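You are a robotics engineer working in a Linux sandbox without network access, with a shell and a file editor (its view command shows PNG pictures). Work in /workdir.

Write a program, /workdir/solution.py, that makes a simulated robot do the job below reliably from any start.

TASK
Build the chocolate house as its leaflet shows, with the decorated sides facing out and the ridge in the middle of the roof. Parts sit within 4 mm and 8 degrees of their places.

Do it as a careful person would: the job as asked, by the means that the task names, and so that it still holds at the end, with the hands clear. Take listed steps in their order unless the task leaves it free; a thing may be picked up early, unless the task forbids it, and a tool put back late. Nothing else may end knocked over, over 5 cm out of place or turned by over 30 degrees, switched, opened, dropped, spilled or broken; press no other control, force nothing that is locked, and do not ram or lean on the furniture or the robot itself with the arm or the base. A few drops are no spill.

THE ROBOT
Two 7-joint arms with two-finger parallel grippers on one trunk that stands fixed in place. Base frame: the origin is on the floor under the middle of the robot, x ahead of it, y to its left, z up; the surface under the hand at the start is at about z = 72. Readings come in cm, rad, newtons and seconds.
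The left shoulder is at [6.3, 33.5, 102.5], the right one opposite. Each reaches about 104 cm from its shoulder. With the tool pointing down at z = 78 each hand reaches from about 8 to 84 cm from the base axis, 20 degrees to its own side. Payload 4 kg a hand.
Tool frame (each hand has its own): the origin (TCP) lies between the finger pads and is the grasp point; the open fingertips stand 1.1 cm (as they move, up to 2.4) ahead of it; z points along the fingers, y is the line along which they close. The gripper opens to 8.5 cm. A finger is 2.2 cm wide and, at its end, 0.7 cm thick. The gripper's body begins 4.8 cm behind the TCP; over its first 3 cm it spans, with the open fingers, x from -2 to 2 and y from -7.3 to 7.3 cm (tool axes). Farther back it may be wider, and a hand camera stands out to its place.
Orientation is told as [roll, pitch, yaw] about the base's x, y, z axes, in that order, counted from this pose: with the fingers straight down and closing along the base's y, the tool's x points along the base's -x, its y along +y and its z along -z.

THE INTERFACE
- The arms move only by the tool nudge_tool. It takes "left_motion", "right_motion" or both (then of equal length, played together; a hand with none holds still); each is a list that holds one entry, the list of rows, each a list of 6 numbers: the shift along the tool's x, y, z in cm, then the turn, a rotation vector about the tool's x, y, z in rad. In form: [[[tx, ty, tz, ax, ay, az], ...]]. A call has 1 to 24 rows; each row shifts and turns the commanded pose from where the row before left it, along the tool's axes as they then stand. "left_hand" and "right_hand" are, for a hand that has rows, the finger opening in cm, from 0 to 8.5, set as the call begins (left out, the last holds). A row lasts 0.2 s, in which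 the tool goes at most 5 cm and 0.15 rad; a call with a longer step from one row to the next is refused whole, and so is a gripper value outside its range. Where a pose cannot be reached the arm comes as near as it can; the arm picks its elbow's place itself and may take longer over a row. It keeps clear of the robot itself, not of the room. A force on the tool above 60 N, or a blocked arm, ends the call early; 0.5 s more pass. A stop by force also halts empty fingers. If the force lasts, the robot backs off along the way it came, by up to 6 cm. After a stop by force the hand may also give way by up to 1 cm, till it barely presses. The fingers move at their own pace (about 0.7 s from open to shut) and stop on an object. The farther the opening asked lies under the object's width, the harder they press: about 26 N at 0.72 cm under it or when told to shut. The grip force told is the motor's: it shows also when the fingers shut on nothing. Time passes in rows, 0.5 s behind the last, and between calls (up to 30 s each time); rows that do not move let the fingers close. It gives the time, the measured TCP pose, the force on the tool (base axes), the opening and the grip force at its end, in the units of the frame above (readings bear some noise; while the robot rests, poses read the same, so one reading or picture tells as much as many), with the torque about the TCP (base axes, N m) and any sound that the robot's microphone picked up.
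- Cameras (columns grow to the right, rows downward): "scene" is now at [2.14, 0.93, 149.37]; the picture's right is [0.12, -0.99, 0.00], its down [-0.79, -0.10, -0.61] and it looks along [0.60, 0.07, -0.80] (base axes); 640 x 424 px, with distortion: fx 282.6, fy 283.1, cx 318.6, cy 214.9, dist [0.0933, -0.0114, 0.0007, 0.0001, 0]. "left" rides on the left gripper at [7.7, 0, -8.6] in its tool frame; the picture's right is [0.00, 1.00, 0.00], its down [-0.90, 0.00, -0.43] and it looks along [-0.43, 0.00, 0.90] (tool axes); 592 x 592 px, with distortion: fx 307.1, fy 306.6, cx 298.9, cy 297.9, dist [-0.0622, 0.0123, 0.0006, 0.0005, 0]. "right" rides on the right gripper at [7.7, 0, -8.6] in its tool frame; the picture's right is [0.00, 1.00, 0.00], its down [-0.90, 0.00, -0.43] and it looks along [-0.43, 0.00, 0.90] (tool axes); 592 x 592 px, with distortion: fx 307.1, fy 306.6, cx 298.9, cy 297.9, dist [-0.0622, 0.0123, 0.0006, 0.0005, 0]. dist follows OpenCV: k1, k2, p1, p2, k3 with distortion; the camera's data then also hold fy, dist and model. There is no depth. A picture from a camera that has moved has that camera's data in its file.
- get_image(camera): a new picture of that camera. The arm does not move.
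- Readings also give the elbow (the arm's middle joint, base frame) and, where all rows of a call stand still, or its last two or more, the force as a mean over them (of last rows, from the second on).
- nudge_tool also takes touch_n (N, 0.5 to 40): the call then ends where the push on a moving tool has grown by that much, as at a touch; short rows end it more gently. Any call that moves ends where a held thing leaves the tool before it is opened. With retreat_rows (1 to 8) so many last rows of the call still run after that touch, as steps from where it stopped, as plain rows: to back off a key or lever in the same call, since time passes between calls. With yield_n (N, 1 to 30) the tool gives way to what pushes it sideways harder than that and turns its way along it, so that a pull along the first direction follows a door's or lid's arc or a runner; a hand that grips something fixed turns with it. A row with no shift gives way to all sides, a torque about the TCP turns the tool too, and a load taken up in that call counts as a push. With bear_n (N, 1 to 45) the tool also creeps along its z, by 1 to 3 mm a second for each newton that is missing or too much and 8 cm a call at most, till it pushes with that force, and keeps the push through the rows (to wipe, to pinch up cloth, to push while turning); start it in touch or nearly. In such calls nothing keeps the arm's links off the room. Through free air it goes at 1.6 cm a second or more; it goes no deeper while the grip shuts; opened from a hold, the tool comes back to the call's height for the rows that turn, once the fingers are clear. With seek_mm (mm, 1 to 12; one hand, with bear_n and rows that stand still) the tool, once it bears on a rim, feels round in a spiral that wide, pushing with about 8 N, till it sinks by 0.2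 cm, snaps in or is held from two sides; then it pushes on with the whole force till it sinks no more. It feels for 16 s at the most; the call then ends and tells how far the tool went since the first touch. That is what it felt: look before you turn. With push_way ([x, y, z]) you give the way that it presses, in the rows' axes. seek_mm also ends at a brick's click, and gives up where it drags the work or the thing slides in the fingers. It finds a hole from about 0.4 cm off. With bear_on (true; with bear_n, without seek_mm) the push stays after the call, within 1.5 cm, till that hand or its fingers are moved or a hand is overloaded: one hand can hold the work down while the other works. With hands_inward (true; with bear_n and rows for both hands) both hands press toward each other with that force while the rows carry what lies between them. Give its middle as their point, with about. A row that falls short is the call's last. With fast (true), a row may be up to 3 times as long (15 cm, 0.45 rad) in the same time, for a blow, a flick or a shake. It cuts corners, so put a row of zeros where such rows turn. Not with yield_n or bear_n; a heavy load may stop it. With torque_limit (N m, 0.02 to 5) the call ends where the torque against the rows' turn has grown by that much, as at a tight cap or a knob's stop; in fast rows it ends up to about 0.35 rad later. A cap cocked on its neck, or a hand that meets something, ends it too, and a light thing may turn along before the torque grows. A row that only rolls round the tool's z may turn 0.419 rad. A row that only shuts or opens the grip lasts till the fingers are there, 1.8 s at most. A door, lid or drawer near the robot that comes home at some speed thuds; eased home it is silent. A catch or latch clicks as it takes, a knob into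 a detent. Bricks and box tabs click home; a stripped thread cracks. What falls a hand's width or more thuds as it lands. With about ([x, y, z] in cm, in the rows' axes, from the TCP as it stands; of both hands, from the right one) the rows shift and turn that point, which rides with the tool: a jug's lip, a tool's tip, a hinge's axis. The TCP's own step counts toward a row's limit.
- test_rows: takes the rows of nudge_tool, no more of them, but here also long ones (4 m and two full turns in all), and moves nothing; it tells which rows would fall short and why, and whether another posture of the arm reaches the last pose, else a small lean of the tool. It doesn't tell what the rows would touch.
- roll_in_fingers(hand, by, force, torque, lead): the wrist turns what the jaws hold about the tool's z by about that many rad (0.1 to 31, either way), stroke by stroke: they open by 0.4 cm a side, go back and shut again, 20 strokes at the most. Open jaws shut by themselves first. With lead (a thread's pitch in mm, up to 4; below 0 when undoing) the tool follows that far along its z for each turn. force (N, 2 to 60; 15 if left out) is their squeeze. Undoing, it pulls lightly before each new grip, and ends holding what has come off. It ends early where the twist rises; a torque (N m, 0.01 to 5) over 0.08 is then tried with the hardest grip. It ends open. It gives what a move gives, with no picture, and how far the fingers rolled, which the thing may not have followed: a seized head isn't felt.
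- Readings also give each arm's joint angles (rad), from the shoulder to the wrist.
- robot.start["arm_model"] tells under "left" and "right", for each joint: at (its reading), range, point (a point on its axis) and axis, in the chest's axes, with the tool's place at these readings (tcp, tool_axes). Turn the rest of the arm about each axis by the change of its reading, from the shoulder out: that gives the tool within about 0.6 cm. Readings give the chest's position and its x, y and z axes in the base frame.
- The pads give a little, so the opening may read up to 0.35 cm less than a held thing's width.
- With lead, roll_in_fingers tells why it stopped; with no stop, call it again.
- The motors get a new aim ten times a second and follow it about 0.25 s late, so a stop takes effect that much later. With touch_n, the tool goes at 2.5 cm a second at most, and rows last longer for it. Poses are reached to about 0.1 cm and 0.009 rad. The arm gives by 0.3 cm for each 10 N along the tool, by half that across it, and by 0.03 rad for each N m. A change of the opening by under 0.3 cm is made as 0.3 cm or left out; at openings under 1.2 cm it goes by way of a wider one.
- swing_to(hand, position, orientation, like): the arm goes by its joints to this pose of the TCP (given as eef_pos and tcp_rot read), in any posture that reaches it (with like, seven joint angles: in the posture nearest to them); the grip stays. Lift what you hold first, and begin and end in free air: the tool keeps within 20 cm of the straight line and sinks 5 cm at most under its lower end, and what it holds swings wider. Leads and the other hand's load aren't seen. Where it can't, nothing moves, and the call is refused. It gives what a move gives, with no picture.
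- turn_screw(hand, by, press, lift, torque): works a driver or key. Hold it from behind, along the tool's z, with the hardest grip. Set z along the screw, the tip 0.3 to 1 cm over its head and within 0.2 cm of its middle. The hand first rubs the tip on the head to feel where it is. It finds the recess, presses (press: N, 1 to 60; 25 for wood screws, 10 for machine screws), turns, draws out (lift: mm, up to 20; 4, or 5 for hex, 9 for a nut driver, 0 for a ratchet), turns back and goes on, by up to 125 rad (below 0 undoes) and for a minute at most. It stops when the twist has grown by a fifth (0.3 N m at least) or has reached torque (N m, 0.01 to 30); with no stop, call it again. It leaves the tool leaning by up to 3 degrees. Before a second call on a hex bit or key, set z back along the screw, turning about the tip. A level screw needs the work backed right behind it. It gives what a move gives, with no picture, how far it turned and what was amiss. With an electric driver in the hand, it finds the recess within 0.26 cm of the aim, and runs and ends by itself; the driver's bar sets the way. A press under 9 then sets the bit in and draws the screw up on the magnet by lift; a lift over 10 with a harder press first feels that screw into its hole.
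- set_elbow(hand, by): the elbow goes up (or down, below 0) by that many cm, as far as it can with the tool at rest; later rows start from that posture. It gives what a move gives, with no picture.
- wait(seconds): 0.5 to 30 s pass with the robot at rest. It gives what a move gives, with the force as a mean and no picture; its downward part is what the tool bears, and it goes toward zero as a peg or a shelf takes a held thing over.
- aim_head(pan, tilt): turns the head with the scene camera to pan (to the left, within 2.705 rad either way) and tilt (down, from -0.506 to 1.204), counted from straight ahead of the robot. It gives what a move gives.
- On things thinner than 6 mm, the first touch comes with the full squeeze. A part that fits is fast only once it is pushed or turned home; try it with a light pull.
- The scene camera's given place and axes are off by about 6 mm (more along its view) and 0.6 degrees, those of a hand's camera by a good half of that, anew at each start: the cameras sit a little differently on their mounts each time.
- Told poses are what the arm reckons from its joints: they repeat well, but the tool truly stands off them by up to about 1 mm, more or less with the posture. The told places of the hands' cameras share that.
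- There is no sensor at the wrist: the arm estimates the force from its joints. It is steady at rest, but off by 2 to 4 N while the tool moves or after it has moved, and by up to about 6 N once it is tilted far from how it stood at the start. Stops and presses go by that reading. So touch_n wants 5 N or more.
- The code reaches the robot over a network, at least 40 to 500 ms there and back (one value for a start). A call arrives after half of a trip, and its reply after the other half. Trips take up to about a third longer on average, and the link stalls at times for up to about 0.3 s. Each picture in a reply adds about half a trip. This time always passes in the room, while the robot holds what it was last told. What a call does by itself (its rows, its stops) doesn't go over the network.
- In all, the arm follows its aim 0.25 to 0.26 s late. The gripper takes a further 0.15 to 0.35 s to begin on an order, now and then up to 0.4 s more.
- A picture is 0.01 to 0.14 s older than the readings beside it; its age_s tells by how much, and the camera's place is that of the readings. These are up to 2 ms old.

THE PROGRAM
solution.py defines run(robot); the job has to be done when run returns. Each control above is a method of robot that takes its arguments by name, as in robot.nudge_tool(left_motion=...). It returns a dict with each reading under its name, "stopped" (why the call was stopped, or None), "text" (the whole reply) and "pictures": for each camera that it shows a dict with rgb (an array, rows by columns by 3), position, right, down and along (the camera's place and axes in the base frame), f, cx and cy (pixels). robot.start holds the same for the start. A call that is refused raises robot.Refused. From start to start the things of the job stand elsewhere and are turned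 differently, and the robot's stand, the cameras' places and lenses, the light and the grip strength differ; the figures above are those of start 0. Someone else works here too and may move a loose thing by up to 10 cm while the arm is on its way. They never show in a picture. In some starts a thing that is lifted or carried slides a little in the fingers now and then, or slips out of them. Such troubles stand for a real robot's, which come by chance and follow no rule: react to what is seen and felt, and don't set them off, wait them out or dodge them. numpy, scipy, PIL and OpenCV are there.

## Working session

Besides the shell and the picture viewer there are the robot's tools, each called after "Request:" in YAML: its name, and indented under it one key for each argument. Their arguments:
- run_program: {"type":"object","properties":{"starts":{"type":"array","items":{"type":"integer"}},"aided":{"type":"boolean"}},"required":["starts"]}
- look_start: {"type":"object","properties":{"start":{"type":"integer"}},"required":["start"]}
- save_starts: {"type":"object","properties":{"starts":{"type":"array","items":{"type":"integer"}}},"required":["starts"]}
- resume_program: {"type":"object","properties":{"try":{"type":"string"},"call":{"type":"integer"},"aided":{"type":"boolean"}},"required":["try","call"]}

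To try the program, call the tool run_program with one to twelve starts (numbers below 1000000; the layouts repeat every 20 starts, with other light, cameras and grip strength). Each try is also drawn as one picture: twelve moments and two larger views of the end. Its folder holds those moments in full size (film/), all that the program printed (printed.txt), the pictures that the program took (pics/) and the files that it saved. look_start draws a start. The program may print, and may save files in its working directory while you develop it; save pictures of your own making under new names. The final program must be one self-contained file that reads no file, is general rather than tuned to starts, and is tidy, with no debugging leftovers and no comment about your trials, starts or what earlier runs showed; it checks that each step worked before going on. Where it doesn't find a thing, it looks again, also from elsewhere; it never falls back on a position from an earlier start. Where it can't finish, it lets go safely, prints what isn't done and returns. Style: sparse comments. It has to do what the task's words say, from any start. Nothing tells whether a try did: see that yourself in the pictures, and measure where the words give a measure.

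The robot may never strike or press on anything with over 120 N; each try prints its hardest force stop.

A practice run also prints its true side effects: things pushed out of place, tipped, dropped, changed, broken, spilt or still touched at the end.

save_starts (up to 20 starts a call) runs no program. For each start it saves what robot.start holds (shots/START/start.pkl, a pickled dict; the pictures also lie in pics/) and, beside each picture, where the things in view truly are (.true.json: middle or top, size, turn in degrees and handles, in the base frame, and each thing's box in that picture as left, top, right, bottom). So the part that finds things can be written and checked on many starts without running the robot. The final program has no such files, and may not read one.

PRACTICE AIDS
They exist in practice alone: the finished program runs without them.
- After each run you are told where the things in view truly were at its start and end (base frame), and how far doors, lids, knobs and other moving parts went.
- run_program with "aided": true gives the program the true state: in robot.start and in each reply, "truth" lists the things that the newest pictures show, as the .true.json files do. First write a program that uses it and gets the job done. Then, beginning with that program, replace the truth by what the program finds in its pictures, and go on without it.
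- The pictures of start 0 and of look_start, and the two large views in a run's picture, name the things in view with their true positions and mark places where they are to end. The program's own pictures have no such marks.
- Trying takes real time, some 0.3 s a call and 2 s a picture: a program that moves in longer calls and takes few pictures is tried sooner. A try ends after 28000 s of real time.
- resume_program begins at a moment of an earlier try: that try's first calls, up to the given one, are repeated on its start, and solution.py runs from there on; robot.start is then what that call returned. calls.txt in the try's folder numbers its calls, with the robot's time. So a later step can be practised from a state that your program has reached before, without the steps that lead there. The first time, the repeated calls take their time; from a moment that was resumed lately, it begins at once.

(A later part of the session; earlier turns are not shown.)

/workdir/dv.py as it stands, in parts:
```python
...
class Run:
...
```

```bash
cd /workdir && cat src/b_vision.py; cat ed.py lg.sh fk.sh dv.py ev.py; ls
```

```text
# ---------------------------------------------------------------- seeing

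# The colours of each material where it faces up and where it stands upright or lies in shadow.
LIT, SHADED = np.array([
    [(200, 155, 68), (135, 98, 28)], [(52, 29, 15), (38, 18, 2)], [(125, 78, 42), (70, 36, 2)],
    [(128, 80, 45), (68, 36, 2)], [(50, 26, 5), (35, 18, 2)], [(195, 160, 55), (125, 95, 15)],
    [(168, 137, 98), (105, 70, 16)], [(222, 214, 188), (105, 88, 55)], [(88, 113, 20), (62, 72, 8)],
    [(205, 115, 130), (110, 40, 35)], [(215, 185, 105), (125, 97, 40)], [(205, 202, 192), (150, 143, 125)],
    [(18, 16, 12), (22, 17, 8)], [(100, 100, 100), (100, 100, 100)]], float).swapaxes(0, 1)
GAMMA = 1.3


def shaded(material, normal):
    return SHADED[material] + (LIT - SHADED)[material] * np.clip(normal[..., 2:], 0, 1)


class Picture:
    """A picture with its camera; mount and slack are the corrections of the camera's told pose."""

    def __init__(self, data, mount=None):
        self.rgb = np.asarray(data["rgb"], np.float32)
        self.focal = np.array([data["f"], data.get("fy", data["f"])])
        self.centre = np.array([data["cx"], data["cy"]])
        self.dist = np.array(data.get("dist", [0] * 5), float)
        axes = Rot.from_matrix(np.array([data["right"], data["down"], data["along"]]).T).as_matrix()
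        self.told = frame(axes, data["position"])
        self.mount = mount or Thing("mount", np.eye(4))
        self.slack = Thing("slack", np.eye(4))

    @property
    def pose(self):
        return self.told @ self.mount.local @ self.slack.local

    def project(self, P):
        T = self.pose
        C = (P - T[:3, 3]) @ T[:3, :3]
        x, y = np.moveaxis(np.clip(C[..., :2] / np.maximum(C[..., 2:], 1e-3), -1.6, 1.6), -1, 0)
        k1, k2, p1, p2, k3 = self.dist
        r = x * x + y * y
        g = 1 + r * (k1 + r * (k2 + r * k3))
        return np.stack([x * g + 2 * p1 * x * y + p2 * (r + 2 * x * x),
                         y * g + p1 * (r + 2 * y * y) + 2 * p2 * x * y], -1) * self.focal + self.centre

    def rays(self, pixels):
        xy = cv2.undistortPoints(((pixels - self.centre) / self.focal).reshape(-1, 1, 2), np.eye(3), self.dist)[:, 0]
        return unit(np.c_[xy, np.ones(len(xy))] @ self.pose[:3, :3].T)

    def shows(self, pixels, margin=3):
        return ((pixels > margin) & (pixels < np.array(self.rgb.shape[1::-1]) - 1 - margin)).all(-1)

    def sample(self, pixels):
        return cv2.remap(self.rgb, pixels.astype(np.float32), None, cv2.INTER_CUBIC, borderMode=cv2.BORDER_REPLICATE)


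class Edges:
    """The points of the things' outlines that a picture should show, and how well each offset across them fits."""

    STEP = 0.25

    def __init__(self, picture, things, scene):
        self.picture, self.things = picture, things
        self.local = np.vstack([t.shape.points for t in things])
        self.which = np.repeat(np.arange(len(things)), [len(t.shape.points) for t in things])
        P = self.points()
        pixels = picture.project(P)
        along = picture.project(P + 0.01 * np.vstack([t.shape.tangents @ t.pose[:3, :3].T for t in things])) - pixels
        eye = picture.pose[:3, 3]
        distance = norm(P - eye, axis=1)
        self.normal = unit(along)[:, ::-1] * (1, -1)
        keep = picture.shows(pixels, 5) & (norm(along, axis=1) * distance > 0.003 * picture.focal[0])
        keep[0] |= not keep.any()
        pixels, distance = pixels[keep], distance[keep]
        self.select(keep)
        probes = pixels + np.array([-1.0, 1.0, -5.0, 5.0])[:, None, None] * self.normal
        index, depth, material, normal = (a.reshape(4, -1, *a.shape[1:]) for a in trace(
            [(t.shape, t.pose) for t in scene], eye, picture.rays(probes)))
        own = np.array([scene.index(t) for t in things])[self.which]
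        on_edge = ((index[:2] == own) & (abs(depth[:2] - distance) < 0.15 + 0.012 * distance)).any(0)
        colour = shaded(material, normal)
        contrast = colour[1] - colour[0]
        keep = (on_edge & (depth[:2].min(0) > distance - 0.3 - 0.02 * distance) & (material < ROBOT).all(0)
                & (material[0] != material[1]) & picture.shows(pixels, 5))
        self.select(keep)
        self.pixels, self.contrast = pixels[keep], unit(contrast[keep])

    def select(self, keep):
        self.local, self.which, self.normal = self.local[keep], self.which[keep], self.normal[keep]

    def points(self):
        T = np.array([t.pose for t in self.things])[self.which]
        return np.einsum("nij,nj->ni", T[:, :3, :3], self.local) + T[:, :3, 3]

    def offsets(self):
        return ((self.picture.project(self.points()) - self.pixels) * self.normal).sum(1)

    def strength(self, reach):
        """The colour step per pixel at the offsets -reach..reach, counted as far as it goes the expected way."""
        if not len(self.pixels):
            return np.zeros((0, round(2 * reach / self.STEP) + 1))
        s = np.arange(-reach - 2, reach + 2.01, self.STEP)
        line = self.pixels[:, None] + s[:, None] * self.normal[:, None]
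        side = self.normal[:, None, ::-1] * (1, -1)
        profile = sum(self.picture.sample(line + k * side) for k in (-1, 0, 1)) / 3
        light = (np.maximum(profile, 0) / 255) ** GAMMA
        step = gaussian_filter1d(light, 0.6 / self.STEP, axis=1, order=1)[:, 8:-8] / self.STEP
        agree = (unit(np.gradient(profile, axis=1)[:, 8:-8]) * self.contrast[:, None]).sum(2)
        level = np.maximum(light.mean((1, 2)), 0.003) ** (1 / GAMMA)
        slope = 255 / GAMMA * level ** (1 - GAMMA) / (0.5 + 1.3 * level)
        return norm(step, axis=2) * np.clip(0.6 + 0.6 * agree, 0.1, 1) * slope[:, None]

    def measure(self, reach):
        """The offset of the best edge near each point, and its strength."""
        S = self.strength(reach)
        peak = np.zeros_like(S)
        peak[:, 1:-1] = S[:, 1:-1] * (S[:, 1:-1] >= S[:, :-2]) * (S[:, 1:-1] > S[:, 2:])
        s = np.linspace(-reach, reach, S.shape[1])
        k = (peak / (1 + (1.5 * s / reach) ** 2)).argmax(1).clip(1, len(s) - 2)
        i = np.arange(len(k))
        a, b, c = S[i, k - 1], S[i, k], S[i, k + 1]
        return s[k] + self.STEP * np.clip((a - c) / (2 * (a - 2 * b + c) - 1e-9), -1, 1), peak[i, k]


def spread(xyz, degrees):
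    return np.r_[np.broadcast_to(xyz, 3), np.radians(np.broadcast_to(degrees, 3))] + 1e-6


def fit(pictures, things, scene, free, search=None, reaches=(5, 3, 2, 2)):
    """Moves the free nodes (node: spread of its pose) till the things' edges lie on those in the pictures.
    Returns, for each thing, the share of its edge points that were found, and their number."""
    nodes, start = list(free), [n.local for n in free]
    sigma = np.concatenate([free[n] for n in nodes])

    def set_to(x):
        for k, node in enumerate(nodes):
            node.local = start[k] @ twist((x * sigma)[6 * k:6 * k + 6])

    def linearise(x):
        set_to(x)
        edges = [Edges(p, things, scene) for p in pictures]
        J = np.zeros((sum(len(e.pixels) for e in edges), len(x)))
        for k in np.nonzero(sigma > 2e-6)[0]:
            set_to(x + 0.01 * np.eye(len(x))[k])
            J[:, k] = np.concatenate([e.offsets() for e in edges]) / 0.01
        set_to(x)
        return edges, J

    x = np.zeros(len(sigma))
    if search:
        edges, J = linearise(x)
        x = coarse_search(edges, J, np.repeat([n in search for n in nodes], 6))
    for reach in reaches:
        edges, J = linearise(x)
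        offset, strength = (np.concatenate(a) for a in zip(*[e.measure(reach) for e in edges]))
        trust = np.clip((strength - 2) / 10, 0, 1) / 0.6 ** 2
        step = np.zeros(len(x))
        for scale in (reach / 2, reach / 3, reach / 4, reach / 4, reach / 5):
            w = trust / (1 + ((offset - J @ step) / scale) ** 2) ** 2
            step = np.linalg.solve((J.T * w) @ J + np.eye(len(x)), (J.T * w) @ offset - x)
        x = x + step
    set_to(x)
    found = (abs(offset - J @ step) < 1.0) & (strength > 3)
    which = np.concatenate([e.which for e in edges])
    return {t: (found[which == k].sum(), (which == k).sum()) for k, t in enumerate(things)}


def share(found):
    hits, total = np.sum(list(found.values()), 0)
    return hits / (total + 8)


def agreement(pictures, part, scene, expected):
    """How well the pictures bear out the part's pose, from 0 to 1. Half of it is the share of its edge points found,
    out of at least so many, half the share of those that tell about the motion that is borne out least."""
    rows, found = [], []
    for picture in pictures:
        edges = Edges(picture, [part], scene)
        P = edges.points()
        slope = np.stack([((picture.project(P + 0.01 * a) - edges.pixels) * edges.normal).sum(1) for a in (X, Y, Z)], 1)
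        allowed = np.clip(8 * norm(slope, axis=1), 1, 2)
        rows.append(10 * np.c_[slope, np.cross(P - part.middle, slope) / 3] / allowed[:, None])
        offset, strength = edges.measure(3)
        found.append((abs(offset) < allowed) & (strength > 3))
    J, found = np.vstack(rows), np.concatenate(found)
    weakest = eigh((J.T * found) @ J + 1.2 * np.eye(6), J.T @ J + 2 * np.eye(6), eigvals_only=True)[0]
    return ((found.sum() + 5) / (max(len(found), expected) + 10) + weakest) / 2


def refit(pictures, part, node, scene, close, wide):
    """Fits the part by moving the node that carries it: within the close spread, unless a search within one of the
    wide ones agrees clearly better. Returns the agreement."""
    slacks = {p.slack: spread(0.07, 0) for p in pictures[1:]}
    start, best = {n: n.local for n in (node, *slacks)}, (-1, 0, None)
    expected = 0.9 * sum(len(Edges(p, [part], scene).pixels) for p in pictures)
    afar = [(shift(x, 0, z), wide[0]) for z in (1.0, 2.0, 0, -1.0) for x in (0, -1.0, 1.0) if x or z]
    for k, (offset, reach) in enumerate([(np.eye(4), reach) for reach in (close, *wide)] + afar):
        if best[1] > (0.78 if k <= len(wide) else 0.55):
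            break
        node.local = node.local @ offset
        if k:
            fit(pictures, [part], scene, {node: reach}, [node], (5,))
        fit(pictures, [part], scene, {node: np.maximum(close, reach / 3), **slacks}, None, (3, 2, 2))
        agrees = agreement(pictures, part, scene, expected)
        best = max(best, (agrees - 0.08 * (k > 0) - 0.08 * (k > len(wide)), agrees, node.local), key=lambda b: b[0])
        for n in start:
            n.local = start[n]
    node.local = best[2]
    return best[1]


def coarse_search(edges, J, active):
    """The linearised pose change, within about three spreads, that puts most points on edges."""
    if not len(J):
        return np.zeros(J.shape[1])
    reach = int(np.clip(3 * np.percentile(norm(J[:, active], axis=1), 90), 6, 60))
    S = np.vstack([e.strength(reach) for e in edges])
    pick = np.linspace(0, len(J) - 1, min(len(J), 400)).astype(int)
    S, J = (S / (S + 10))[pick], J[pick]
    rng = np.random.default_rng(0)
    tries, width, blur = np.zeros((1, J.shape[1])), 1.4, reach / 10
    for count in (4000, 1500, 1500, 1000, 1000, 600):
        field = gaussian_filter1d(S, max(blur, 0.7) / Edges.STEP, axis=1)
        field = np.pad(field - field.mean(1, keepdims=True), ((0, 0), (1, 1)))
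        tries = np.vstack([tries, tries[rng.integers(len(tries), size=count)]
                           + rng.normal(size=(count, J.shape[1])) * width * active])
        k = np.rint((tries @ J.T + reach) / Edges.STEP + 1).astype(int).clip(0, field.shape[1] - 1)
        score = field[np.arange(len(J)), k].mean(1) - 0.001 * (tries ** 2).sum(1)
        tries = tries[np.argsort(-score)[:max(5, count // 100)]]
        width, blur = min(width * 0.55, 0.4), blur * 0.6
    return tries[0]


def tone(rgb):
    """Brightness and two hues of the colours, in units of their usual scatter."""
    r, g, b = np.moveaxis(np.log(np.maximum(rgb, 0) + 20), -1, 0)
    return np.stack([(r + g) / 0.36, (r - g) / 0.045, (g - b) / 0.17], -1)


def likelihood(tones, material, normal):
    off, shadow = tones - tone(shaded(material, normal)), 0.3 * (tone(LIT) - tone(SHADED))[material]
    stretch = 1 + (shadow ** 2).sum(-1)
    return 0.07 / np.sqrt(stretch) / (1 + ((off ** 2).sum(-1) - (off * shadow).sum(-1) ** 2 / stretch) / 5) ** 4


class Colours:
    """Tells how much better a picture's colours fit the scene with one more thing in it."""

    def __init__(self, picture, scene):
        self.picture, self.eye = picture, picture.pose[:3, 3]
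        rgb = cv2.GaussianBlur(picture.rgb, (0, 0), 0.7)
        rows, columns = np.indices(rgb.shape[:2])
        grid = np.stack([columns, rows], -1)[::3, ::3] + 1.0
        _, self.depth, material, normal = (a.reshape(*grid.shape[:2], *a.shape[1:])[rows // 3, columns // 3] for a in trace(
            [(t.shape, t.pose) for t in scene], self.eye, picture.rays(grid)))
        table = (material == TABLE) & (norm((tone(rgb) - tone(LIT[TABLE])) / (3.5, 2, 2), axis=-1) < 1)
        if table.sum() > 200:
            rgb = rgb * (LIT[TABLE] / np.median(rgb[table], 0))[[0, 1, 1]]
        self.tones = tone(rgb)
        cells = tuple(np.moveaxis((self.tones - self.tones.min((0, 1))).astype(int), -1, 0))
        counts = np.zeros([c.max() + 1 for c in cells])
        np.add.at(counts, cells, 1 / rows.size)
        glare = (material == TABLE) * np.clip((rgb[..., 1] - 195) / 30, 0, 1)
        self.plain = (0.3 * gaussian_filter(counts, 0.7)[cells] + 0.0005 + 0.02 * glare
                      + 0.7 * likelihood(self.tones, material, normal) * (material < ROBOT))

    def scorer(self, bodies, pose, count):
        """A function that rates poses, near the given one, of the (shape, local pose) bodies."""
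        corners = np.vstack([apply(pose @ T, shape.corners) for shape, T in bodies]) - self.eye
        ahead = unit(corners.mean(0))
        axes = np.linalg.svd(corners - np.outer(corners @ ahead, ahead))[2][:2]
        flat = corners @ axes.T / np.maximum(corners @ ahead, 3)[:, None]
        cell = np.sqrt(np.ptp(flat, axis=0).prod() / count)
        grid = np.array(list(product(*(np.arange(a + cell / 2, b + cell / 2, cell) for a, b in zip(flat.min(0), flat.max(0))))))
        rays = unit(ahead + grid @ axes)
        hits = trace([(shape, pose @ T) for shape, T in bodies], self.eye, rays)
        rays, _, depth, material, normal = (a[hits[0] >= 0] for a in (rays, *hits))
        points, facing = apply(inv(pose), self.eye + rays * depth[:, None]), normal @ pose[:3, :3]
        area = (cell * depth) ** 2 / np.maximum(0.15, -(rays * normal).sum(1))

        def score(poses):
            turned = poses[:, :3, :3].transpose(0, 2, 1)
            P, N = points @ turned + poses[:, None, :3, 3], facing @ turned
            pixels, distance = self.picture.project(P), norm(P - self.eye, axis=2)
            shown = self.picture.shows(pixels, 0)
            at = tuple(np.moveaxis(np.rint(pixels * shown[..., None]).astype(int)[..., ::-1], -1, 0))
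            weight = area * np.maximum(0, ((self.eye - P) * N).sum(2)) / distance * (shown & (distance < self.depth[at] + 1))
            gain = np.log(0.12 + 0.88 * likelihood(self.tones[at], material, normal) / self.plain[at])
            return (weight * np.minimum(gain, 2.5) * ((self.eye[2] - TABLE_Z) / distance) ** 2).sum(1)

        return score


def scan(views, bodies, groups, sway):
    """The poses at which the bodies best explain the colours, with their scores. The search begins with the groups
    of like-turned poses and then lets the best of them sway by about so much."""
    def rate(pose, count):
        scorers = [view.scorer(bodies, pose, count) for view in views]
        return lambda poses: sum(score(poses) for score in scorers)

    found = []
    for poses in groups:
        scores = rate(poses[len(poses) // 2], 120)(poses)
        found += [(scores[k], poses[k]) for k in np.argsort(-scores)[:12]]
    centre, best, rng = bodies[0][0].centre, [], np.random.default_rng(0)
    for _, T in sorted(found, key=lambda f: -f[0]):
        if len(best) < 10 and not any(near(T @ shift(*centre), B @ shift(*centre), 4, 40) for B in best):
            best.append(T)
    found = []
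    for T in best:
        for count, width in ((300, 1), (300, 0.7), (800, 0.4), (1500, 0.2)):
            score = rate(T, count)
            for _ in range(3):
                pivot = shift(*apply(T, centre))
                tries = np.array([T] + [pivot @ twist(v) @ inv(pivot) @ T for v in rng.normal(size=(40, 6)) * sway * width])
                scores = score(tries)
                T = tries[scores.argmax()]
        found.append((scores.max(), T))
    return sorted(found, key=lambda f: -f[0])
def sub(p,a,b):
    s=open(p).read();assert s.count(a)==1,(p,a[:50],s.count(a));open(p,'w').write(s.replace(a,b))
def between_(p,a,b,new):
    s=open(p).read();i=s.index(a);j=s.index(b,i);open(p,'w').write(s[:i]+new+s[j:])
g='src/a_geom.py';v='src/b_vision.py';c='src/c_arm.py';d='src/d_plan.py';e='src/e_build.py';z='src/z_dev.py'
#!/bin/bash
# lg.sh RUN from to : log lines between two call numbers, without fits and joint angles
awk -v a=$2 -v b=$3 '{n=substr($1,2)+0} n>=a&&n<=b' runs/$1/log.txt | grep -v -E " fit#|REFIT.*[^d] \[" | sed -E 's/ q \[[^]]*\]//; s/ +/ /g' | cut -c1-${4:-170}
#!/bin/bash
export OMP_NUM_THREADS=1 OPENBLAS_NUM_THREADS=1
cd /workdir
echo "$@" | tr ' ' '\n' | xargs -P2 -I{} sh -c 'o=$(python3 fake.py {} 2>&1 | grep -v -E "swing|no truth" | tail -3); echo "{} $(grep -o "FACE.*" /tmp/fake/{}/log.txt | cut -c7- | tr "\n" " ") F$(grep -c "watch.*False" /tmp/fake/{}/log.txt) $o"'
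import pickle, json, time, os
for f in sorted(os.listdir('/workdir/src')):
    if f[0] in 'abcdefg' and f.endswith('.py'): exec(compile(open('/workdir/src/'+f).read(),f,'exec'))
np.set_printoptions(precision=2,suppress=True,linewidth=180)
def loadp(p,mount=None):
    o=pickle.load(open(p,'rb')); pic=Picture(list(o['pictures'].values())[0],mount); pic.o=o; pic.cam=list(o['pictures'])[0]; return pic
def save(n,im): cv2.imwrite(n,np.ascontiguousarray(np.clip(im,0,255).astype(np.uint8)[:,:,::-1]))
def tile(ims,n):
    h=max(i.shape[0] for i in ims);w=max(i.shape[1] for i in ims)
    ims=[np.pad(i,((0,h-i.shape[0]),(0,w-i.shape[1]),(0,0))) for i in ims];ims+=[ims[0]*0]*(-len(ims)%n)
    return np.vstack([np.hstack(ims[i:i+n]) for i in range(0,len(ims),n)])
def overlay(pic,scene,z=2,crop=None,g=.6,dots=None):
    H,W=pic.rgb.shape[:2];x0,y0,x1,y1=crop or (0,0,W,H)
    U,V=np.meshgrid(x0+(np.arange(int((x1-x0)*z))+.5)/z-.5,y0+(np.arange(int((y1-y0)*z))+.5)/z-.5);px=np.stack([U,V],-1)
    im=(np.clip(pic.sample(px),0,255)/255)**g*255
    if scene:
        idx,d,m,up=trace([(t.shape,t.pose) for t in scene],pic.pose[:3,3],pic.rays(px))
        L=(idx*100+m).reshape(U.shape);e=np.zeros(U.shape,bool);e[:-1]|=L[1:]!=L[:-1];e[:,:-1]|=L[:,1:]!=L[:,:-1]
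        im[e]=im[e]*.3+np.array([0,255,255])*.7
    im=np.ascontiguousarray(im)
    if dots is not None:
        off,st=dots.measure(2)
        for p,o,s in zip(dots.pixels,off,st):
            cv2.circle(im,(int((p[0]-x0+.5)*z),int((p[1]-y0+.5)*z)),1,(0,255,0) if abs(o)<1 and s>3 else (255,0,0),-1)
    return im
def around(pic,P,r):
    c=pic.project(np.array(P,float));return (int(c[0]-r),int(c[1]-r),int(c[0]+r),int(c[1]+r))
def world(truth):
    S=[]
    for t in truth:
        n=t['name'].replace('chocolate ','').replace('house ','')
        if n in('base','wall holder','roof holder','ridge','leaflet'):
            h=Thing(n,spot(*t['centre'][:2],t['yaw'],72-SHAPES[n].low[2]));S.append(h)
            S+=[Thing(k,spot(x,y),h) for k,x,y in STOCK.get(n,[])]
    return S
def alltruth(i):
    th={}
    for c in ['scene','left','right']:
        for t in json.load(open(f'/workdir/shots/{i}/pics/000_{c}.true.json'))['things']: th[(t['name'],tuple(t['centre']))]=t
    return list(th.values())
def handthing(st,h,w=None):
    g=Thing('hand',frame(Rot.from_euler('xyz',st[h+'_tcp_rot']).as_matrix()@DOWN,st[h+'_eef_pos']));g.shape=gripper(round(min(8.5,st[h+'_width']),1));return g

import glob,ast
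class Run:
    def __init__(s,name):
        s.dir=sorted(glob.glob(f'/workdir/runs/{name}*'))[0];s.snaps={};s.truth={}
        f=open(s.dir+'/snaps.pkl','rb')
        while True:
            try:n,tag,d=pickle.load(f)
            except Exception:break
            s.snaps[n]=(tag,d)
            if tag=='truth':
                d=dict(d['@dict']);s.truth[d['idx']]=ast.literal_eval(d['truth'])
        s.files=[p for p in sorted(glob.glob(s.dir+'/pics/*.png'),key=lambda p:int(os.path.basename(p).split('_')[0])) if not os.path.basename(p).startswith('000')]
    def rgb(s,i): return cv2.imread(s.files[i-1])[:,:,::-1].astype(np.float32)
    def pic(s,i):
        d=json.load(open(s.files[i-1][:-4]+'.json'));d['rgb']=s.rgb(i);p=Picture(d);p.idx=i;return p
    def get(s,n):
        memo={}
        def un(o):
            if isinstance(o,tuple) and o and isinstance(o[0],str) and o[0][0]=='@':
                return SHAPES[o[1]] if o[0]=='@shape' else gripper(o[1]) if o[0]=='@gripper' else (s.rgb(o[1]) if o[1] else np.zeros((592,592,3),np.float32))
            if isinstance(o,dict):
                if id(o) in memo:return memo[id(o)]
                if '@set' in o:return {un(v) for v in o['@set']}
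                if '@dict' in o:return {un(k):un(v) for k,v in o['@dict']}
                r=memo[id(o)]=object.__new__(globals()[o['@']])
                for k,v in o.items():
                    if k!='@':r.__dict__[k]=un(v)
                return r
            if isinstance(o,list):return [un(v) for v in o]
            return o
        return un(s.snaps[n][1])
def vv(T):
    v=untwist(T);return "%s %s"%(v[:3],np.degrees(v[3:]).round(1))
def showfit(run,n,z=3,r=110,refit=True,full=False,g=.6):
    k=run.get(n);k.pop('call',0);st={x:x.local for x in k['free']}
    if refit:
        f=fit(**k);print(n,[(t.name,int(a),int(b)) for t,(a,b) in f.items() if b],[(x.name,vv(inv(st[x])@x.local)) for x in st])
    t=k['things'][0];ims=[]
    for p in k['pictures']:
        crop=None if full else around(p,apply(t.pose,t.shape.centre),r)
        ims.append(overlay(p,k['scene'],z,crop,g,Edges(p,k['things'],k['scene'])))
    return ims
# true offsets of the built parts in the base's frame, from the last truth seen for each (aided runs)
from dv import *
import sys
for name in sys.argv[1:]:
    r=Run(name);idx=sorted(r.truth);out=[]
    B=[t for i in idx for t in r.truth[i] if t['name'].endswith('base')][-1];B=spot(*B['centre'][:2],B['yaw'],73.6)
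    for n,T in PLACES:
        c=apply(B@T,SHAPES[n].centre)
        hit=[t for i in idx[-30:] for t in r.truth[i] if t['name'].endswith(n) and norm(t['centre']-c)<1.5]
        if not hit: out.append(n[:2]+' -');continue
        d=(hit[-1]['centre']-c)@B[:3,:3];out.append('%s %s t%.0f'%(n[:2],' '.join('%.2f'%x for x in d).replace('0.','.'),hit[-1]['tilt']))
    print(name,' | '.join(out))
__pycache__
all.txt
b1.py
b2.py
ba0.py
cam.py
dv.py
ed.py
ev.py
ex2.py
ex_head.py
fake.py
fk.sh
g1.py
g10.py
g11.py
g12.py
g13.py
g14.py
g15.py
g16.py
g17.py
g2.py
g3.py
g4.py
g5.py
g6.py
g7.py
g8.py
g9.py
geo.py
lg.sh
mk.sh
mountR0.npy
pics
runs
s1.py
shots
solution.py
src
src_v1
start0
t1.py
t2.py
t3.py
v
```

```bash
cd /workdir && ls runs | tr '\n' ' '; ls runs/009_start16 | head -30; ./lg.sh 009_start16 140 200 200 | head -70
```

```text
002_start0 003_start0 004_start1 005_start0 005_start2 005_start3 007_start1 007_start3 008_start10 008_start11 008_start4 008_start5 008_start6 008_start7 008_start8 008_start9 009_start12 009_start13 009_start14 009_start15 009_start16 009_start17 009_start18 009_start19 calls.txt
film
film.png
log.txt
pics
printed.txt
snaps.pkl
solution.py
[140 250s] nudge r 7 [ 56.62 -13.72 86.81] d [0.02 0.01 4. ] err [-0.04 0.05 0.03] 0.0 w 2.0 F [0.6, 0.4, 1.4] 
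[142 250s] SEATED#215
[142 250s] DONE gable TRUE off [-0.08 0.15 0.07] yaw 89.0/90 tilt 0/0
[142 250s] CHOOSE#221 2.3s
[142 250s] TAKE#222 door right cost 3.1 lean 0 at [46.75 8.71 73.6 ] grip [ 0. -0.96 3.93] [ 0. 0.14 -0.99] [-1. -0. -0.] -> [ 0.32 0.96 -0.03 1.26 -0.03 1.05 -0.33]
[143 254s] nudge l 1 [34.97 -3.14 95.7 ] d [-0. -0. -0.] err [0. 0. 0.] 0.0 w 8.51 F [-0.7, 1.0, 1.2] 
[144 259s] nudge l 24 [ 48.1 26.98 102.55] d [13.05 30.01 6.8 ] err [0.08 0.11 0.05] 0.2 w 8.51 F [0.0, 0.5, -0.7] 
[145 262s] nudge l 8 [ 37. 47.97 104.86] d [-10.95 21.04 2.18] err [-0.15 -0.05 0.13] 0.2 w 8.51 F [0.1, -0.3, 1.9] 
[145 262s] travel#223 right [45.79 8.8 89.03]
[146 263s] nudge r 2 [ 56.66 -13.81 89.26] d [0. 0. 2.5] err [ 0.03 -0.06 0. ] 0.2 w 2.0 F [0.3, 0.1, 1.9] 
[147 268s] nudge r 24 [51.81 -5.34 87.04] d [-4.88 8.39 -2.26] err [0.03 0.08 0.04] 0.2 w 4.19 F [-0.8, 1.6, 1.6] 
[148 273s] nudge r 24 [47.33 5.22 88.14] d [-4.43 10.62 1.05] err [-0.05 -0.06 0.05] 0.4 w 4.19 F [0.8, 1.4, 2.3] 
[149 275s] nudge r 7 [45.79 8.82 89.17] d [-1.54 3.59 1.01] err [0. 0.01 0.02] 0.3 w 4.19 F [-0.3, 1.3, 1.9] 
[149 275s] travel#224 left [62.6 14.13 89.48]
[150 282s] nudge l 24 [56.37 24.58 92.61] d [ 19.24 -23.37 -12.21] err [ 0.06 0.06 -0.01] 0.4 w 8.51 F [-0.2, 3.0, -0.2] 
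[151 283s] nudge l 6 [62.76 14.29 89.47] d [ 6.3 -10.38 -3.18] err [0.09 0.09 0.04] 0.3 w 8.51 F [-0.7, 3.3, 0.0] 
[151 283s] watch 6.3s True [63.66 19.13 99.89]
[151 283s] POSTED True
[153 285s] nudge r 3 [45.71 8.85 85.14] d [-0.08 -0.02 -4.06] err [-0. 0.04 0.03] 0.1 w 4.19 F [0.0, 1.3, 1.4] 
[154 289s] nudge r 17 [45.59 8.7 77.57] d [-0.11 -0.07 -7.59] err [-0.01 -0.08 0.02] 0.5 w 4.19 F [0.8, 1.5, 1.6] 
[156 291s] nudge r 4 [45.58 8.69 77.58] d [0. 0. 0.] err [-0.01 -0.01 0.01] 0.0 w 2.75 F [0.8, 1.4, 1.8] 
[157 292s] nudge r 3 [45.63 8.73 79.07] d [0.01 0. 1.5 ] err [ 0.04 0.04 -0.01] 0.2 w 2.75 F [0.7, 0.8, 0.4] 
[157 292s] PUT#229 door base [ 0. -3.85 0. ] FACE 0.79
[157 292s] travel#230 right [ 61.91 -16.16 81.62]
[158 294s] nudge r 3 [46.39 5.29 81.51] d [ 0.83 -3.4 2.5 ] err [-0.07 -0.04 -0.06] 0.2 w 2.75 F [1.2, 2.1, 1.5] 
[159 297s] nudge r 24 [56.68 -4.58 84.94] d [ 15.99 -17.98 8.11] err [-5.7 8.11 -4.68] 80.5 w 0.0 F [0.0, 0.5, 1.6] stopped in row 13 (right hand): the held thing left the tool; the commanded pose is 
[159 297s] TROUBLE in travel the door slipped out of the fingers
[160 298s] nudge l 1 [62.71 14.28 89.46] d [ 0. -0. 0.] err [0. 0. 0.] 0.2 w 8.51 F [-0.7, 3.4, -0.2] 
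[161 303s] nudge l 24 [ 41.22 44.87 102.7 ] d [-21.41 30.57 13.18] err [-0.08 0.02 0.06] 0.2 w 8.51 F [0.7, 0.9, 0.8] 
[162 305s] nudge l 4 [ 37. 47.87 104.76] d [-4.25 3.03 2.08] err [ 0.03 -0.03 -0.02] 0.2 w 8.51 F [0.1, -0.1, 0.2] 
[163 306s] nudge r 1 [56.68 -4.58 84.94] d [ 0. -0. 0.] err [-0. 0. 0.01] 0.0 w 0.0 F [0.1, 0.6, 0.4] 
[164 310s] nudge r 21 [ 37.04 -47.85 104.72] d [-19.57 -43.26 19.79] err [-0.07 -0.01 -0.01] 0.2 w 0.0 F [0.1, 2.2, 1.1] 
[166 312s] LOCATE#232 2.6s door 0.79 [55.05 -5.37 75.6 ] [0.48 0.16 0.86] TRUE off [-1.15 1.23 1.6 ] yaw -168.0/-88 tilt 90/61
[166 312s] travel#238 right [55.7 -6.31 92.77]
[167 319s] nudge r 16 [55.64 -6.32 92.64] d [ 18.66 41.54 -11.95] err [-0.06 -0.01 -0.13] 0.2 w 8.51 F [0.7, 0.8, 1.1] 
[167 319s] watch 5.7s True [ 56.99 1.48 101.12]
[168 319s] LOCATE#240 1.1s door 0.91 [56.09 -6.4 73.94] [-0.06 -0.04 -1. ] TRUE off [-0.11 0.2 -0.06] yaw -168.0/-168 tilt 90/89
[168 319s] travel#246 right [42.95 -5.5 94.56]
[169 324s] nudge r 16 [42.93 -5.52 94.64] d [-12.69 0.82 1.92] err [-0.02 -0.02 0.08] 0.2 w 8.51 F [0.0, 2.9, 0.8] 
[169 324s] watch 4.5s True [31.84 -5.6 98.04]
[170 324s] LOCATE#248 2.2s door 0.90 [56.1 -6.45 73.85] [-0.03 -0. -1. ] TRUE off [-0.1 0.15 -0.15] yaw -168.0/-168 tilt 90/90
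[170 324s] FOUND door [56.1 -6.46 73.98] [ 0. -0. -1.] [ 0.21 -0.98 0. ] TRUE off [-0.1 0.14 -0.02] yaw -168.0/-168 tilt 90/90
[170 324s] CHOOSE#255 10.4s
[170 324s] TAKE#256 door right cost 3.1 lean 0 at [55.74 -4.77 73.97] grip [ 0. -2.24 1.4 ] [ 0. 1. -0.] [-1. -0. -0.] -> [ 0.44 0.93 -0.07 1.4 0.08 0.82 1.25]
[170 324s] travel#257 right [56.03 -6.14 87.71]
[171 339s] nudge r 13 [56.03 -6.17 87.67] d [13.1 -0.62 -6.93] err [ 0. -0.03 -0.04] 0.2 w 4.24 F [-1.4, 3.6, 0.4] 
[173 340s] nudge r 2 [56.13 -6.05 83.66] d [ 0.02 0.04 -3.97] err [ 0.08 0.08 -0.04] 0.1 w 4.24 F [1.3, 2.2, 1.9] 
[174 342s] nudge r 8 [56.04 -6.07 79.73] d [-0.07 -0.04 -3.93] err [-0.02 0.02 0. ] 0.3 w 4.24 F [-0.7, 0.3, 2.1] 
[176 344s] nudge r 9 [56.03 -6.28 76.18] d [-0. -0.23 -3.56] err [-0.01 0.02 0.01] 0.3 w 4.24 F [0.8, 1.2, 2.8] 
[177 347s] nudge r 4 [56.03 -6.28 76.19] d [0. 0. 0.] err [0. 0. 0.01] 0.0 w 2.75 F [0.4, 1.1, 3.0] 
[178 348s] nudge r 3 [56.07 -6.33 77.69] d [0. 0. 1.5] err [ 0.04 -0.05 0. ] 0.0 w 2.75 F [-1.1, 2.0, 0.1] 
[178 348s] REVIEW
[180 349s] CHOOSE#268 21.1s
[180 349s] TROUBLE in advance there is no grip for the door
[180 349s] CHOOSE#269 20.6s
[180 349s] TROUBLE in advance there is no grip for the door
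[180 349s] CHOOSE#270 19.6s
[180 349s] TROUBLE in advance there is no grip for the door
[180 349s] REVIEW
[182 380s] CHOOSE#277 21.5s
[182 380s] TROUBLE in advance there is no grip for the door
[182 380s] CHOOSE#278 20.9s
[182 380s] TROUBLE in advance there is no grip for the door
[182 380s] CHOOSE#279 22.1s
[182 380s] TROUBLE in advance there is no grip for the door
[182 380s] REVIEW
[184 411s] CHOOSE#286 20.0s
[184 411s] TROUBLE in advance there is no grip for the door
[184 411s] CHOOSE#287 21.7s
[184 411s] TROUBLE in advance there is no grip for the door
```

```bash
cd /workdir && for r in 009_start17; do awk '/TAKE.*tree/{p=1} /TAKE.*fence/{p=0} p' runs/$r/log.txt | grep -E "TAKE|PUT|HOLD|DONE|nudge . [0-9]+ .*(stopped|d \[0. 0. 0.\])" | sed -E 's/ q \[[^]]*\]//; s/ +/ /g' | cut -c1-190 | head -48; done
```

```text
[238 445s] TAKE#394 tree left cost 1.2 lean 0 at [35.76 22.46 73.52] grip [0. 0.26 3.04] [ 0. -0.14 -0.99] [1. 0. 0.] -> [ 0.46 0.82 -0.02 1.67 -0.2 0.63 -1.72]
[246 467s] nudge l 4 [36.03 22.33 76.66] d [0. 0. 0.] err [ 0.02 -0.02 0.03] 0.0 w 3.52 F [0.7, 0.4, 2.1] 
[247 468s] PUT#401 tree base [-8.2 -2.6 0. ] FACE 0.28
[251 474s] HOLD#406 [-0. 0.04 -0. ] [ 0.2 -0.2 -0. ] TRUE off [ 0.01 -0.03 -0.04] yaw -15.0/-10 tilt 1/0
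[254 478s] HOLD#411 [ 0.01 -0.03 0.03] [ 0.1 -0.1 -0. ] TRUE off [ 0.01 -0.08 -0.03] yaw -15.0/-9 tilt 0/0
[256 483s] nudge l 7 [49.51 6.03 77.48] d [-0.05 0.01 -1.27] err [-0.01 -0.03 0.7 ] 0.3 w 3.49 F [0.2, 2.2, 1.8] stopped in row 6 (left hand): the force on the tool changed by as much as was
[259 484s] HOLD#422 [-0.02 -0.04 0.05] [ 0.2 -0.1 -0. ] TRUE off [ 0.03 -0.09 0.02] yaw -16.0/-10 tilt 0/0
[263 490s] HOLD#433 [ 0.01 0.02 -0.08] [-0.1 0.2 0. ] TRUE off [-0.02 -0.01 -0. ] yaw -11.0/-4 tilt 1/0
[264 494s] nudge l 4 [49.52 6.12 76.89] d [0. 0. 0.] err [ 0.01 -0.01 0. ] 0.1 w 4.96 F [0.8, 1.2, 1.0] 
[267 496s] DONE tree TRUE off [-0.02 -0.05 0.07] yaw -10.0/-9 tilt 0/0
[267 496s] TAKE#447 tree left cost 1.4 lean 0 at [34.75 30.9 73.5 ] grip [0. 0.26 3.04] [ 0. -0.14 -0.99] [1. 0. 0.] -> [ 0.85 1.04 -0.06 1.12 0.18 1.08 0.77]
[277 527s] nudge l 4 [35.09 30.76 76.62] d [0. 0. 0.] err [-0.01 -0.01 0.05] 0.0 w 3.52 F [0.5, 0.4, 1.0] 
[278 528s] PUT#454 tree base [ 8.2 -2.6 0. ] FACE 0.30
[283 537s] HOLD#459 [ 0. -0. 0.01] [-0.2 -0.2 -0. ] TRUE off [-0.02 -0.07 -0.09] yaw 178.0/171 tilt 0/0
[286 542s] HOLD#464 [-0.02 -0.04 -0.02] [ 0. -0.3 -0. ] TRUE off [ 0.03 -0.07 -0.06] yaw 178.0/171 tilt 0/0
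[288 547s] nudge l 7 [ 46.77 -10.78 77.46] d [-0.06 -0.07 -1.27] err [0.01 0.03 0.73] 0.2 w 3.49 F [1.0, -0.7, 0.9] stopped in row 6 (left hand): the force on the tool changed by as much as 
[291 548s] HOLD#475 [0.01 0.02 0.03] [-0. -0.3 0. ] TRUE off [ 0.04 -0.07 0.02] yaw 178.0/171 tilt 1/0
[293 554s] nudge l 7 [ 46.77 -10.9 77.59] d [ 0.07 -0.06 -1.21] err [-0.03 -0.07 0.84] 0.3 w 3.49 F [0.8, 1.0, 1.9] stopped in row 5 (left hand): the force on the tool changed by as much as 
[296 555s] HOLD#486 [-0. 0.01 -0.04] [ 0.2 -0. -0. ] TRUE off [-0.01 -0.01 -0.06] yaw -178.0/175 tilt 1/0
[299 560s] HOLD#497 [-0. 0. 0.04] [ 0. -0.1 -0. ] TRUE off [ 0.04 -0.05 -0.03] yaw 173.0/166 tilt 1/0
[302 563s] HOLD#508 [-0.01 0.01 0.03] [-0.2 -0.1 0. ] TRUE off [ 0.06 -0.03 -0.04] yaw 172.0/165 tilt 1/0
[304 568s] nudge l 6 [ 46.78 -10.8 77.41] d [ 0.04 -0.01 -1.14] err [0.02 0.04 0.63] 0.3 w 3.49 F [0.4, 4.1, 2.7] stopped in row 5 (left hand): the force on the tool changed by as much as wa
[307 570s] HOLD#519 [ 0.02 -0.03 -0.01] [ 0.1 0.1 -0. ] TRUE off [ 0.09 -0.06 -0.08] yaw 173.0/166 tilt 1/0
[310 575s] HOLD#530 [ 0.04 0.03 -0.02] [ 0.2 -0.1 -0. ] TRUE off [ 0.07 -0.05 -0.04] yaw -173.0/-180 tilt 1/0
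[313 578s] HOLD#541 [ 0.01 -0.02 -0.03] [-0.1 0.1 0. ] TRUE off [ 0.08 -0.04 -0.06] yaw -172.0/-179 tilt 1/0
[315 584s] nudge l 7 [ 46.87 -10.78 77.52] d [-0.02 0.02 -1.21] err [ 0.03 -0.01 0.85] 0.4 w 3.49 F [0.4, 1.2, 1.3] stopped in row 6 (left hand): the force on the tool changed by as much as 
[318 584s] HOLD#552 [-0. 0.03 -0.05] [ 0.2 0.1 -0. ] TRUE off [ 0.06 -0.04 -0.06] yaw -172.0/-179 tilt 1/0
[321 590s] HOLD#563 [-0.02 -0.02 0.1 ] [-0.2 -0.6 0. ] TRUE off [ 0. -0.06 -0.04] yaw 168.0/161 tilt 1/1
[324 594s] HOLD#574 [-0.02 0.01 -0.04] [-0.1 0.1 -0. ] TRUE off [-0. -0.05 0. ] yaw 168.0/161 tilt 2/0
[326 599s] nudge l 7 [ 46.74 -10.75 77.43] d [ 0.03 -0.03 -1.21] err [0.03 0.04 0.71] 0.2 w 3.49 F [0.7, 0.8, 0.0] stopped in row 7 (left hand): the force on the tool changed by as much as w
[329 600s] HOLD#585 [ 0.01 -0. -0.02] [-0.1 0.2 -0. ] TRUE off [ 0.04 -0.05 -0.06] yaw 168.0/161 tilt 1/0
[332 607s] HOLD#596 [ 0.01 -0. 0.01] [ 0.2 -0.1 -0.1] TRUE off [-0. -0.1 -0.01] yaw -167.0/-174 tilt 1/0
[335 610s] HOLD#607 [ 0. -0.02 0. ] [ 0.2 0.1 -0. ] TRUE off [ 0. -0.13 -0.02] yaw -167.0/-174 tilt 1/0
[337 615s] nudge l 7 [ 46.86 -10.74 77.56] d [ 0.01 -0.01 -1.29] err [0.02 0.04 0.84] 0.3 w 3.49 F [-0.1, 0.3, 2.0] stopped in row 6 (left hand): the force on the tool changed by as much as 
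[340 616s] HOLD#618 [-0.01 0.01 0.02] [ 0.1 -0.1 -0. ] TRUE off [ 0.08 -0.1 -0.11] yaw -167.0/-174 tilt 1/0
[343 623s] HOLD#629 [ 0.05 -0.01 -0.03] [-0.3 0.1 0. ] TRUE off [-0.01 -0.04 -0.04] yaw 163.0/156 tilt 1/0
[346 627s] HOLD#640 [-0.01 0.02 0.04] [-0.2 -0.5 0. ] TRUE off [-0.01 -0.04 -0.09] yaw 162.0/155 tilt 1/1
[348 632s] nudge l 7 [ 46.68 -10.83 77.58] d [ 0.07 -0.02 -1.22] err [-0.03 -0.06 0.85] 0.2 w 3.49 F [0.1, 1.6, 1.4] stopped in row 6 (left hand): the force on the tool changed by as much as
[351 633s] HOLD#651 [ 0.02 -0.04 -0.04] [-0.2 0.1 0. ] TRUE off [ 0.03 -0.1 -0.04] yaw 162.0/155 tilt 2/0
[354 638s] HOLD#662 [-0.01 0.05 0.02] [ 0.1 0.1 -0. ] TRUE off [-0. -0.08 -0.05] yaw 177.0/170 tilt 2/0
[356 644s] nudge l 7 [ 46.82 -10.75 77.47] d [-0.03 -0.09 -1.26] err [0.02 0. 0.75] 0.2 w 3.49 F [1.1, 1.2, 1.9] stopped in row 6 (left hand): the force on the tool changed by as much as was
[359 645s] HOLD#673 [-0.02 -0.01 -0. ] [ 0.1 -0.2 -0. ] TRUE off [-0.04 -0.12 -0.02] yaw 178.0/171 tilt 2/0
[361 650s] nudge l 7 [ 46.68 -10.73 77.59] d [ 0. -0.07 -1.3 ] err [0.06 0. 0.85] 0.3 w 3.49 F [1.2, 1.0, 2.5] stopped in row 6 (left hand): the force on the tool changed by as much as was a
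[364 651s] HOLD#684 [-0.01 -0.02 0.02] [-0.1 0.1 -0. ] TRUE off [ 0.05 -0.11 -0.03] yaw 177.0/171 tilt 1/0
[366 656s] nudge l 6 [ 46.97 -10.86 77.61] d [-0.05 -0. -1.17] err [ 0.03 -0.06 0.85] 0.5 w 3.49 F [0.5, 1.7, 1.1] stopped in row 6 (left hand): the force on the tool changed by as much as w
[369 657s] HOLD#695 [-0.03 -0.03 -0.03] [ 0.1 0.1 -0. ] TRUE off [ 0.02 -0.09 -0.1 ] yaw 178.0/171 tilt 2/1
[371 662s] nudge l 7 [ 46.76 -10.96 77.59] d [ 0.01 -0.01 -1.27] err [ 0.03 -0.04 0.87] 0.4 w 3.49 F [1.5, 1.0, 1.9] stopped in row 6 (left hand): the force on the tool changed by as much as
[374 664s] HOLD#706 [0.04 0.04 0.02] [ 0.2 0.2 -0. ] TRUE off [ 0.03 -0.1 0.05] yaw 178.0/171 tilt 1/0
```

```bash
cd /workdir && for r in runs/008* runs/009*; do echo -n "$(basename $r): "; awk '/TAKE.*tree/{p=1;printf " | "} /TAKE.*fence/{p=0} p&&/HOLD/&&!h{h=1; match($0,/yaw [^ ]*/); printf "%s ", substr($0,RSTART,RLENGTH)} /TAKE/{h=0} p&&/d \[0. 0. 0.\]/{match($0,/ w [^ ]*/); printf "%s ", substr($0,RSTART,RLENGTH)} p&&/stopped/{printf "S"}' $r/log.txt; echo; done
```

```text
008_start10:  |  w 3.51 yaw 76.0/76  w 4.97  |  w 3.51 yaw -105.0/-105  w 4.97 
008_start11:  |  w 3.53 yaw 168.0/168  w 5.02  |  w 3.53 yaw -12.0/-12  w 5.02 
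008_start4:  |  w 3.47 yaw 4.0/4  w 5.04  |  w 3.47 yaw 4.0/4  w 5.04 
008_start5:  |  w 3.53 yaw 93.0/93  w 4.97  |  w 3.53 yaw -87.0/-87  w 4.97 
008_start6:  |  w 3.52 yaw -12.0/-11  w 4.99  |  w 3.52 yaw 168.0/170  w 5.04 
008_start7:  |  w 3.51 yaw -3.0/-3  w 5.05  |  w 3.51 yaw 177.0/177  w 5.05 
008_start8:  |  w 3.51 yaw 1.0/1  w 5.05  |  w 3.51 yaw -89.0/-90  w 5.08 
008_start9:  |  w 3.51 yaw 176.0/176  w 4.99  |  w 3.51 yaw -4.0/-4  w 4.99 
009_start12:  |  w 3.51 yaw -13.0/-13  w 5.0  |  w 3.51 yaw -103.0/-103  w 5.0 
009_start13:  |  w 3.53 yaw 0.0/1  w 5.0  |  w 3.53 yaw -89.0/-89  w 5.0 
009_start14:  |  w 3.51 yaw 116.0/116  w 5.0  |  w 3.51 yaw -65.0/-65  w 5.0 
009_start15:  |  w 3.51 yaw 95.0/95  w 5.0  |  w 3.51 yaw 94.0/94  w 5.0 
009_start16: 
009_start17:  |  w 3.52 yaw -15.0/-10 S w 4.96  |  w 3.52 yaw 178.0/171 SSSSSSSSSSSSSSSSS w 4.96 
009_start18:  |  w 3.52 yaw 13.0/13  w 5.04  |  w 3.52 yaw -167.0/-167  w 4.96 
009_start19:  |  w 3.52 yaw -9.0/-9  w 5.0  |  w 3.52 yaw -99.0/-99  w 5.0 
```

```bash
cd /workdir && cat > /tmp/t17.py <<'E'
from dv import *
r=Run('009_start17')
last=None
for i in sorted(r.truth):
    s=[(t['name'][-4:],np.round(t['centre'],2).tolist(),t['yaw'],t['tilt']) for t in r.truth[i] if t['name'].endswith('tree') or t['name'].endswith('roof holder')]
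    if 85<=i<=108 or i<4: print(i,r.snaps and '',s)
E
PYTHONPATH=. python3 /tmp/t17.py; grep -E "^\[(24[3-9]|250|27[4-9]|28[0-3]) " runs/009_start17/log.txt | grep nudge | sed -E 's/ +/ /g' | cut -c1-200
```

```text
[243 460s] nudge l 3 [36. 22.35 84.02] d [-0.01 -0.03 -4.05] err [-0. -0.01 -0.06] 0.2 q [ 0.57 0.46 0.32 2.09 -0.19 0.77 0.21] w 5.0 F [0.6, 1.2, 0.9] 
[244 464s] nudge l 16 [36.01 22.35 76.63] d [-0. -0.03 -7.49] err [0.01 0.03 0.1 ] 0.3 q [ 0.51 0.63 0.24 2.15 -0.27 0.53 0.27] w 5.0 F [1.0, 0.5, 1.7] 
[246 467s] nudge l 4 [36.03 22.33 76.66] d [0. 0. 0.] err [ 0.02 -0.02 0.03] 0.0 q [ 0.51 0.63 0.24 2.15 -0.27 0.53 0.27] w 3.52 F [0.7, 0.4, 2.1] 
[247 468s] nudge l 3 [36.01 22.37 78.14] d [-0. 0. 1.5] err [-0.02 0.04 -0.02] 0.1 q [ 0.52 0.59 0.26 2.15 -0.25 0.57 0.25] w 3.52 F [0.5, 0.5, -1.3] 
[248 470s] nudge l 2 [35.97 22.4 80.61] d [ 0. -0. 2.5] err [-0.04 0.03 -0.03] 0.2 q [ 0.54 0.53 0.28 2.13 -0.22 0.65 0.23] w 3.52 F [0.0, -0.4, -0.4] 
[249 474s] nudge l 15 [46.53 8.4 80.75] d [ 10.42 -13.99 0.12] err [ 0.14 -0.01 0.02] 0.3 q [ 0.87 0.73 0.64 1.8 -0.77 0.84 -1.22] w 3.49 F [-0.4, 1.0, 0.8] 
[274 520s] nudge l 3 [34.9 30.86 84. ] d [-0.01 0.01 -4.06] err [-0.1 0.05 -0.08] 0.2 q [ 0.42 0.41 0.41 2.19 -0.18 0.71 0.45] w 4.96 F [0.6, 1.2, 0.7] 
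[275 524s] nudge l 16 [35.1 30.77 76.57] d [ 0.09 -0.04 -7.49] err [ 0.11 -0.05 0.06] 0.4 q [ 0.32 0.61 0.29 2.24 -0.29 0.46 0.54] w 4.96 F [0.9, 0.8, 0.6] 
[277 527s] nudge l 4 [35.09 30.76 76.62] d [0. 0. 0.] err [-0.01 -0.01 0.05] 0.0 q [ 0.32 0.61 0.29 2.24 -0.29 0.46 0.54] w 3.52 F [0.5, 0.4, 1.0] 
[278 528s] nudge l 3 [35.07 30.79 78.12] d [-0. 0. 1.5] err [-0.02 0.03 0. ] 0.0 q [ 0.34 0.56 0.32 2.24 -0.27 0.51 0.52] w 3.52 F [0.9, 1.6, -0.2] 
[279 530s] nudge l 4 [32.94 28.05 83.22] d [-2.16 -2.76 5. ] err [0.03 0.02 0.1 ] 0.1 q [ 0.49 0.41 0.38 2.25 -0.19 0.65 0.37] w 3.52 F [0.4, 1.0, -0.3] 
[280 533s] nudge l 13 [40.7 -9.21 85.69] d [ 7.76 -37.2 2.57] err [ 0. -0.06 -0.1 ] 0.1 q [0.95 0.8 0.02 1.29 0.09 1.15 0.76] w 3.49 F [0.7, 1.7, 0.0] 
[281 537s] nudge l 12 [ 43.01 -11.85 80.78] d [ 2.21 -2.65 -4.9 ] err [ 0.1 0.01 -0.01] 0.1 q [0.94 0.94 0.02 1.17 0.09 1.13 0.76] w 3.49 F [-0.3, 2.1, 0.2] Traceback (most recent call last):
  File "/tmp/t17.py", line 1, in <module>
    from dv import *
  File "/workdir/dv.py", line 3, in <module>
    if f[0] in 'abcdefg' and f.endswith('.py'): exec(compile(open('/workdir/src/'+f).read(),f,'exec'))
                                                ~~~~^^^^^^^^^^^^^^^^^^^^^^^^^^^^^^^^^^^^^^^^^^^^^^^^^^
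  File "a_geom.py", line 9, in <module>
    h=max(i.shape[0] for i in ims);w=max(i.shape[1] for i in ims)
    ^^^^^^
ModuleNotFoundError: No module named 'cv2'
```

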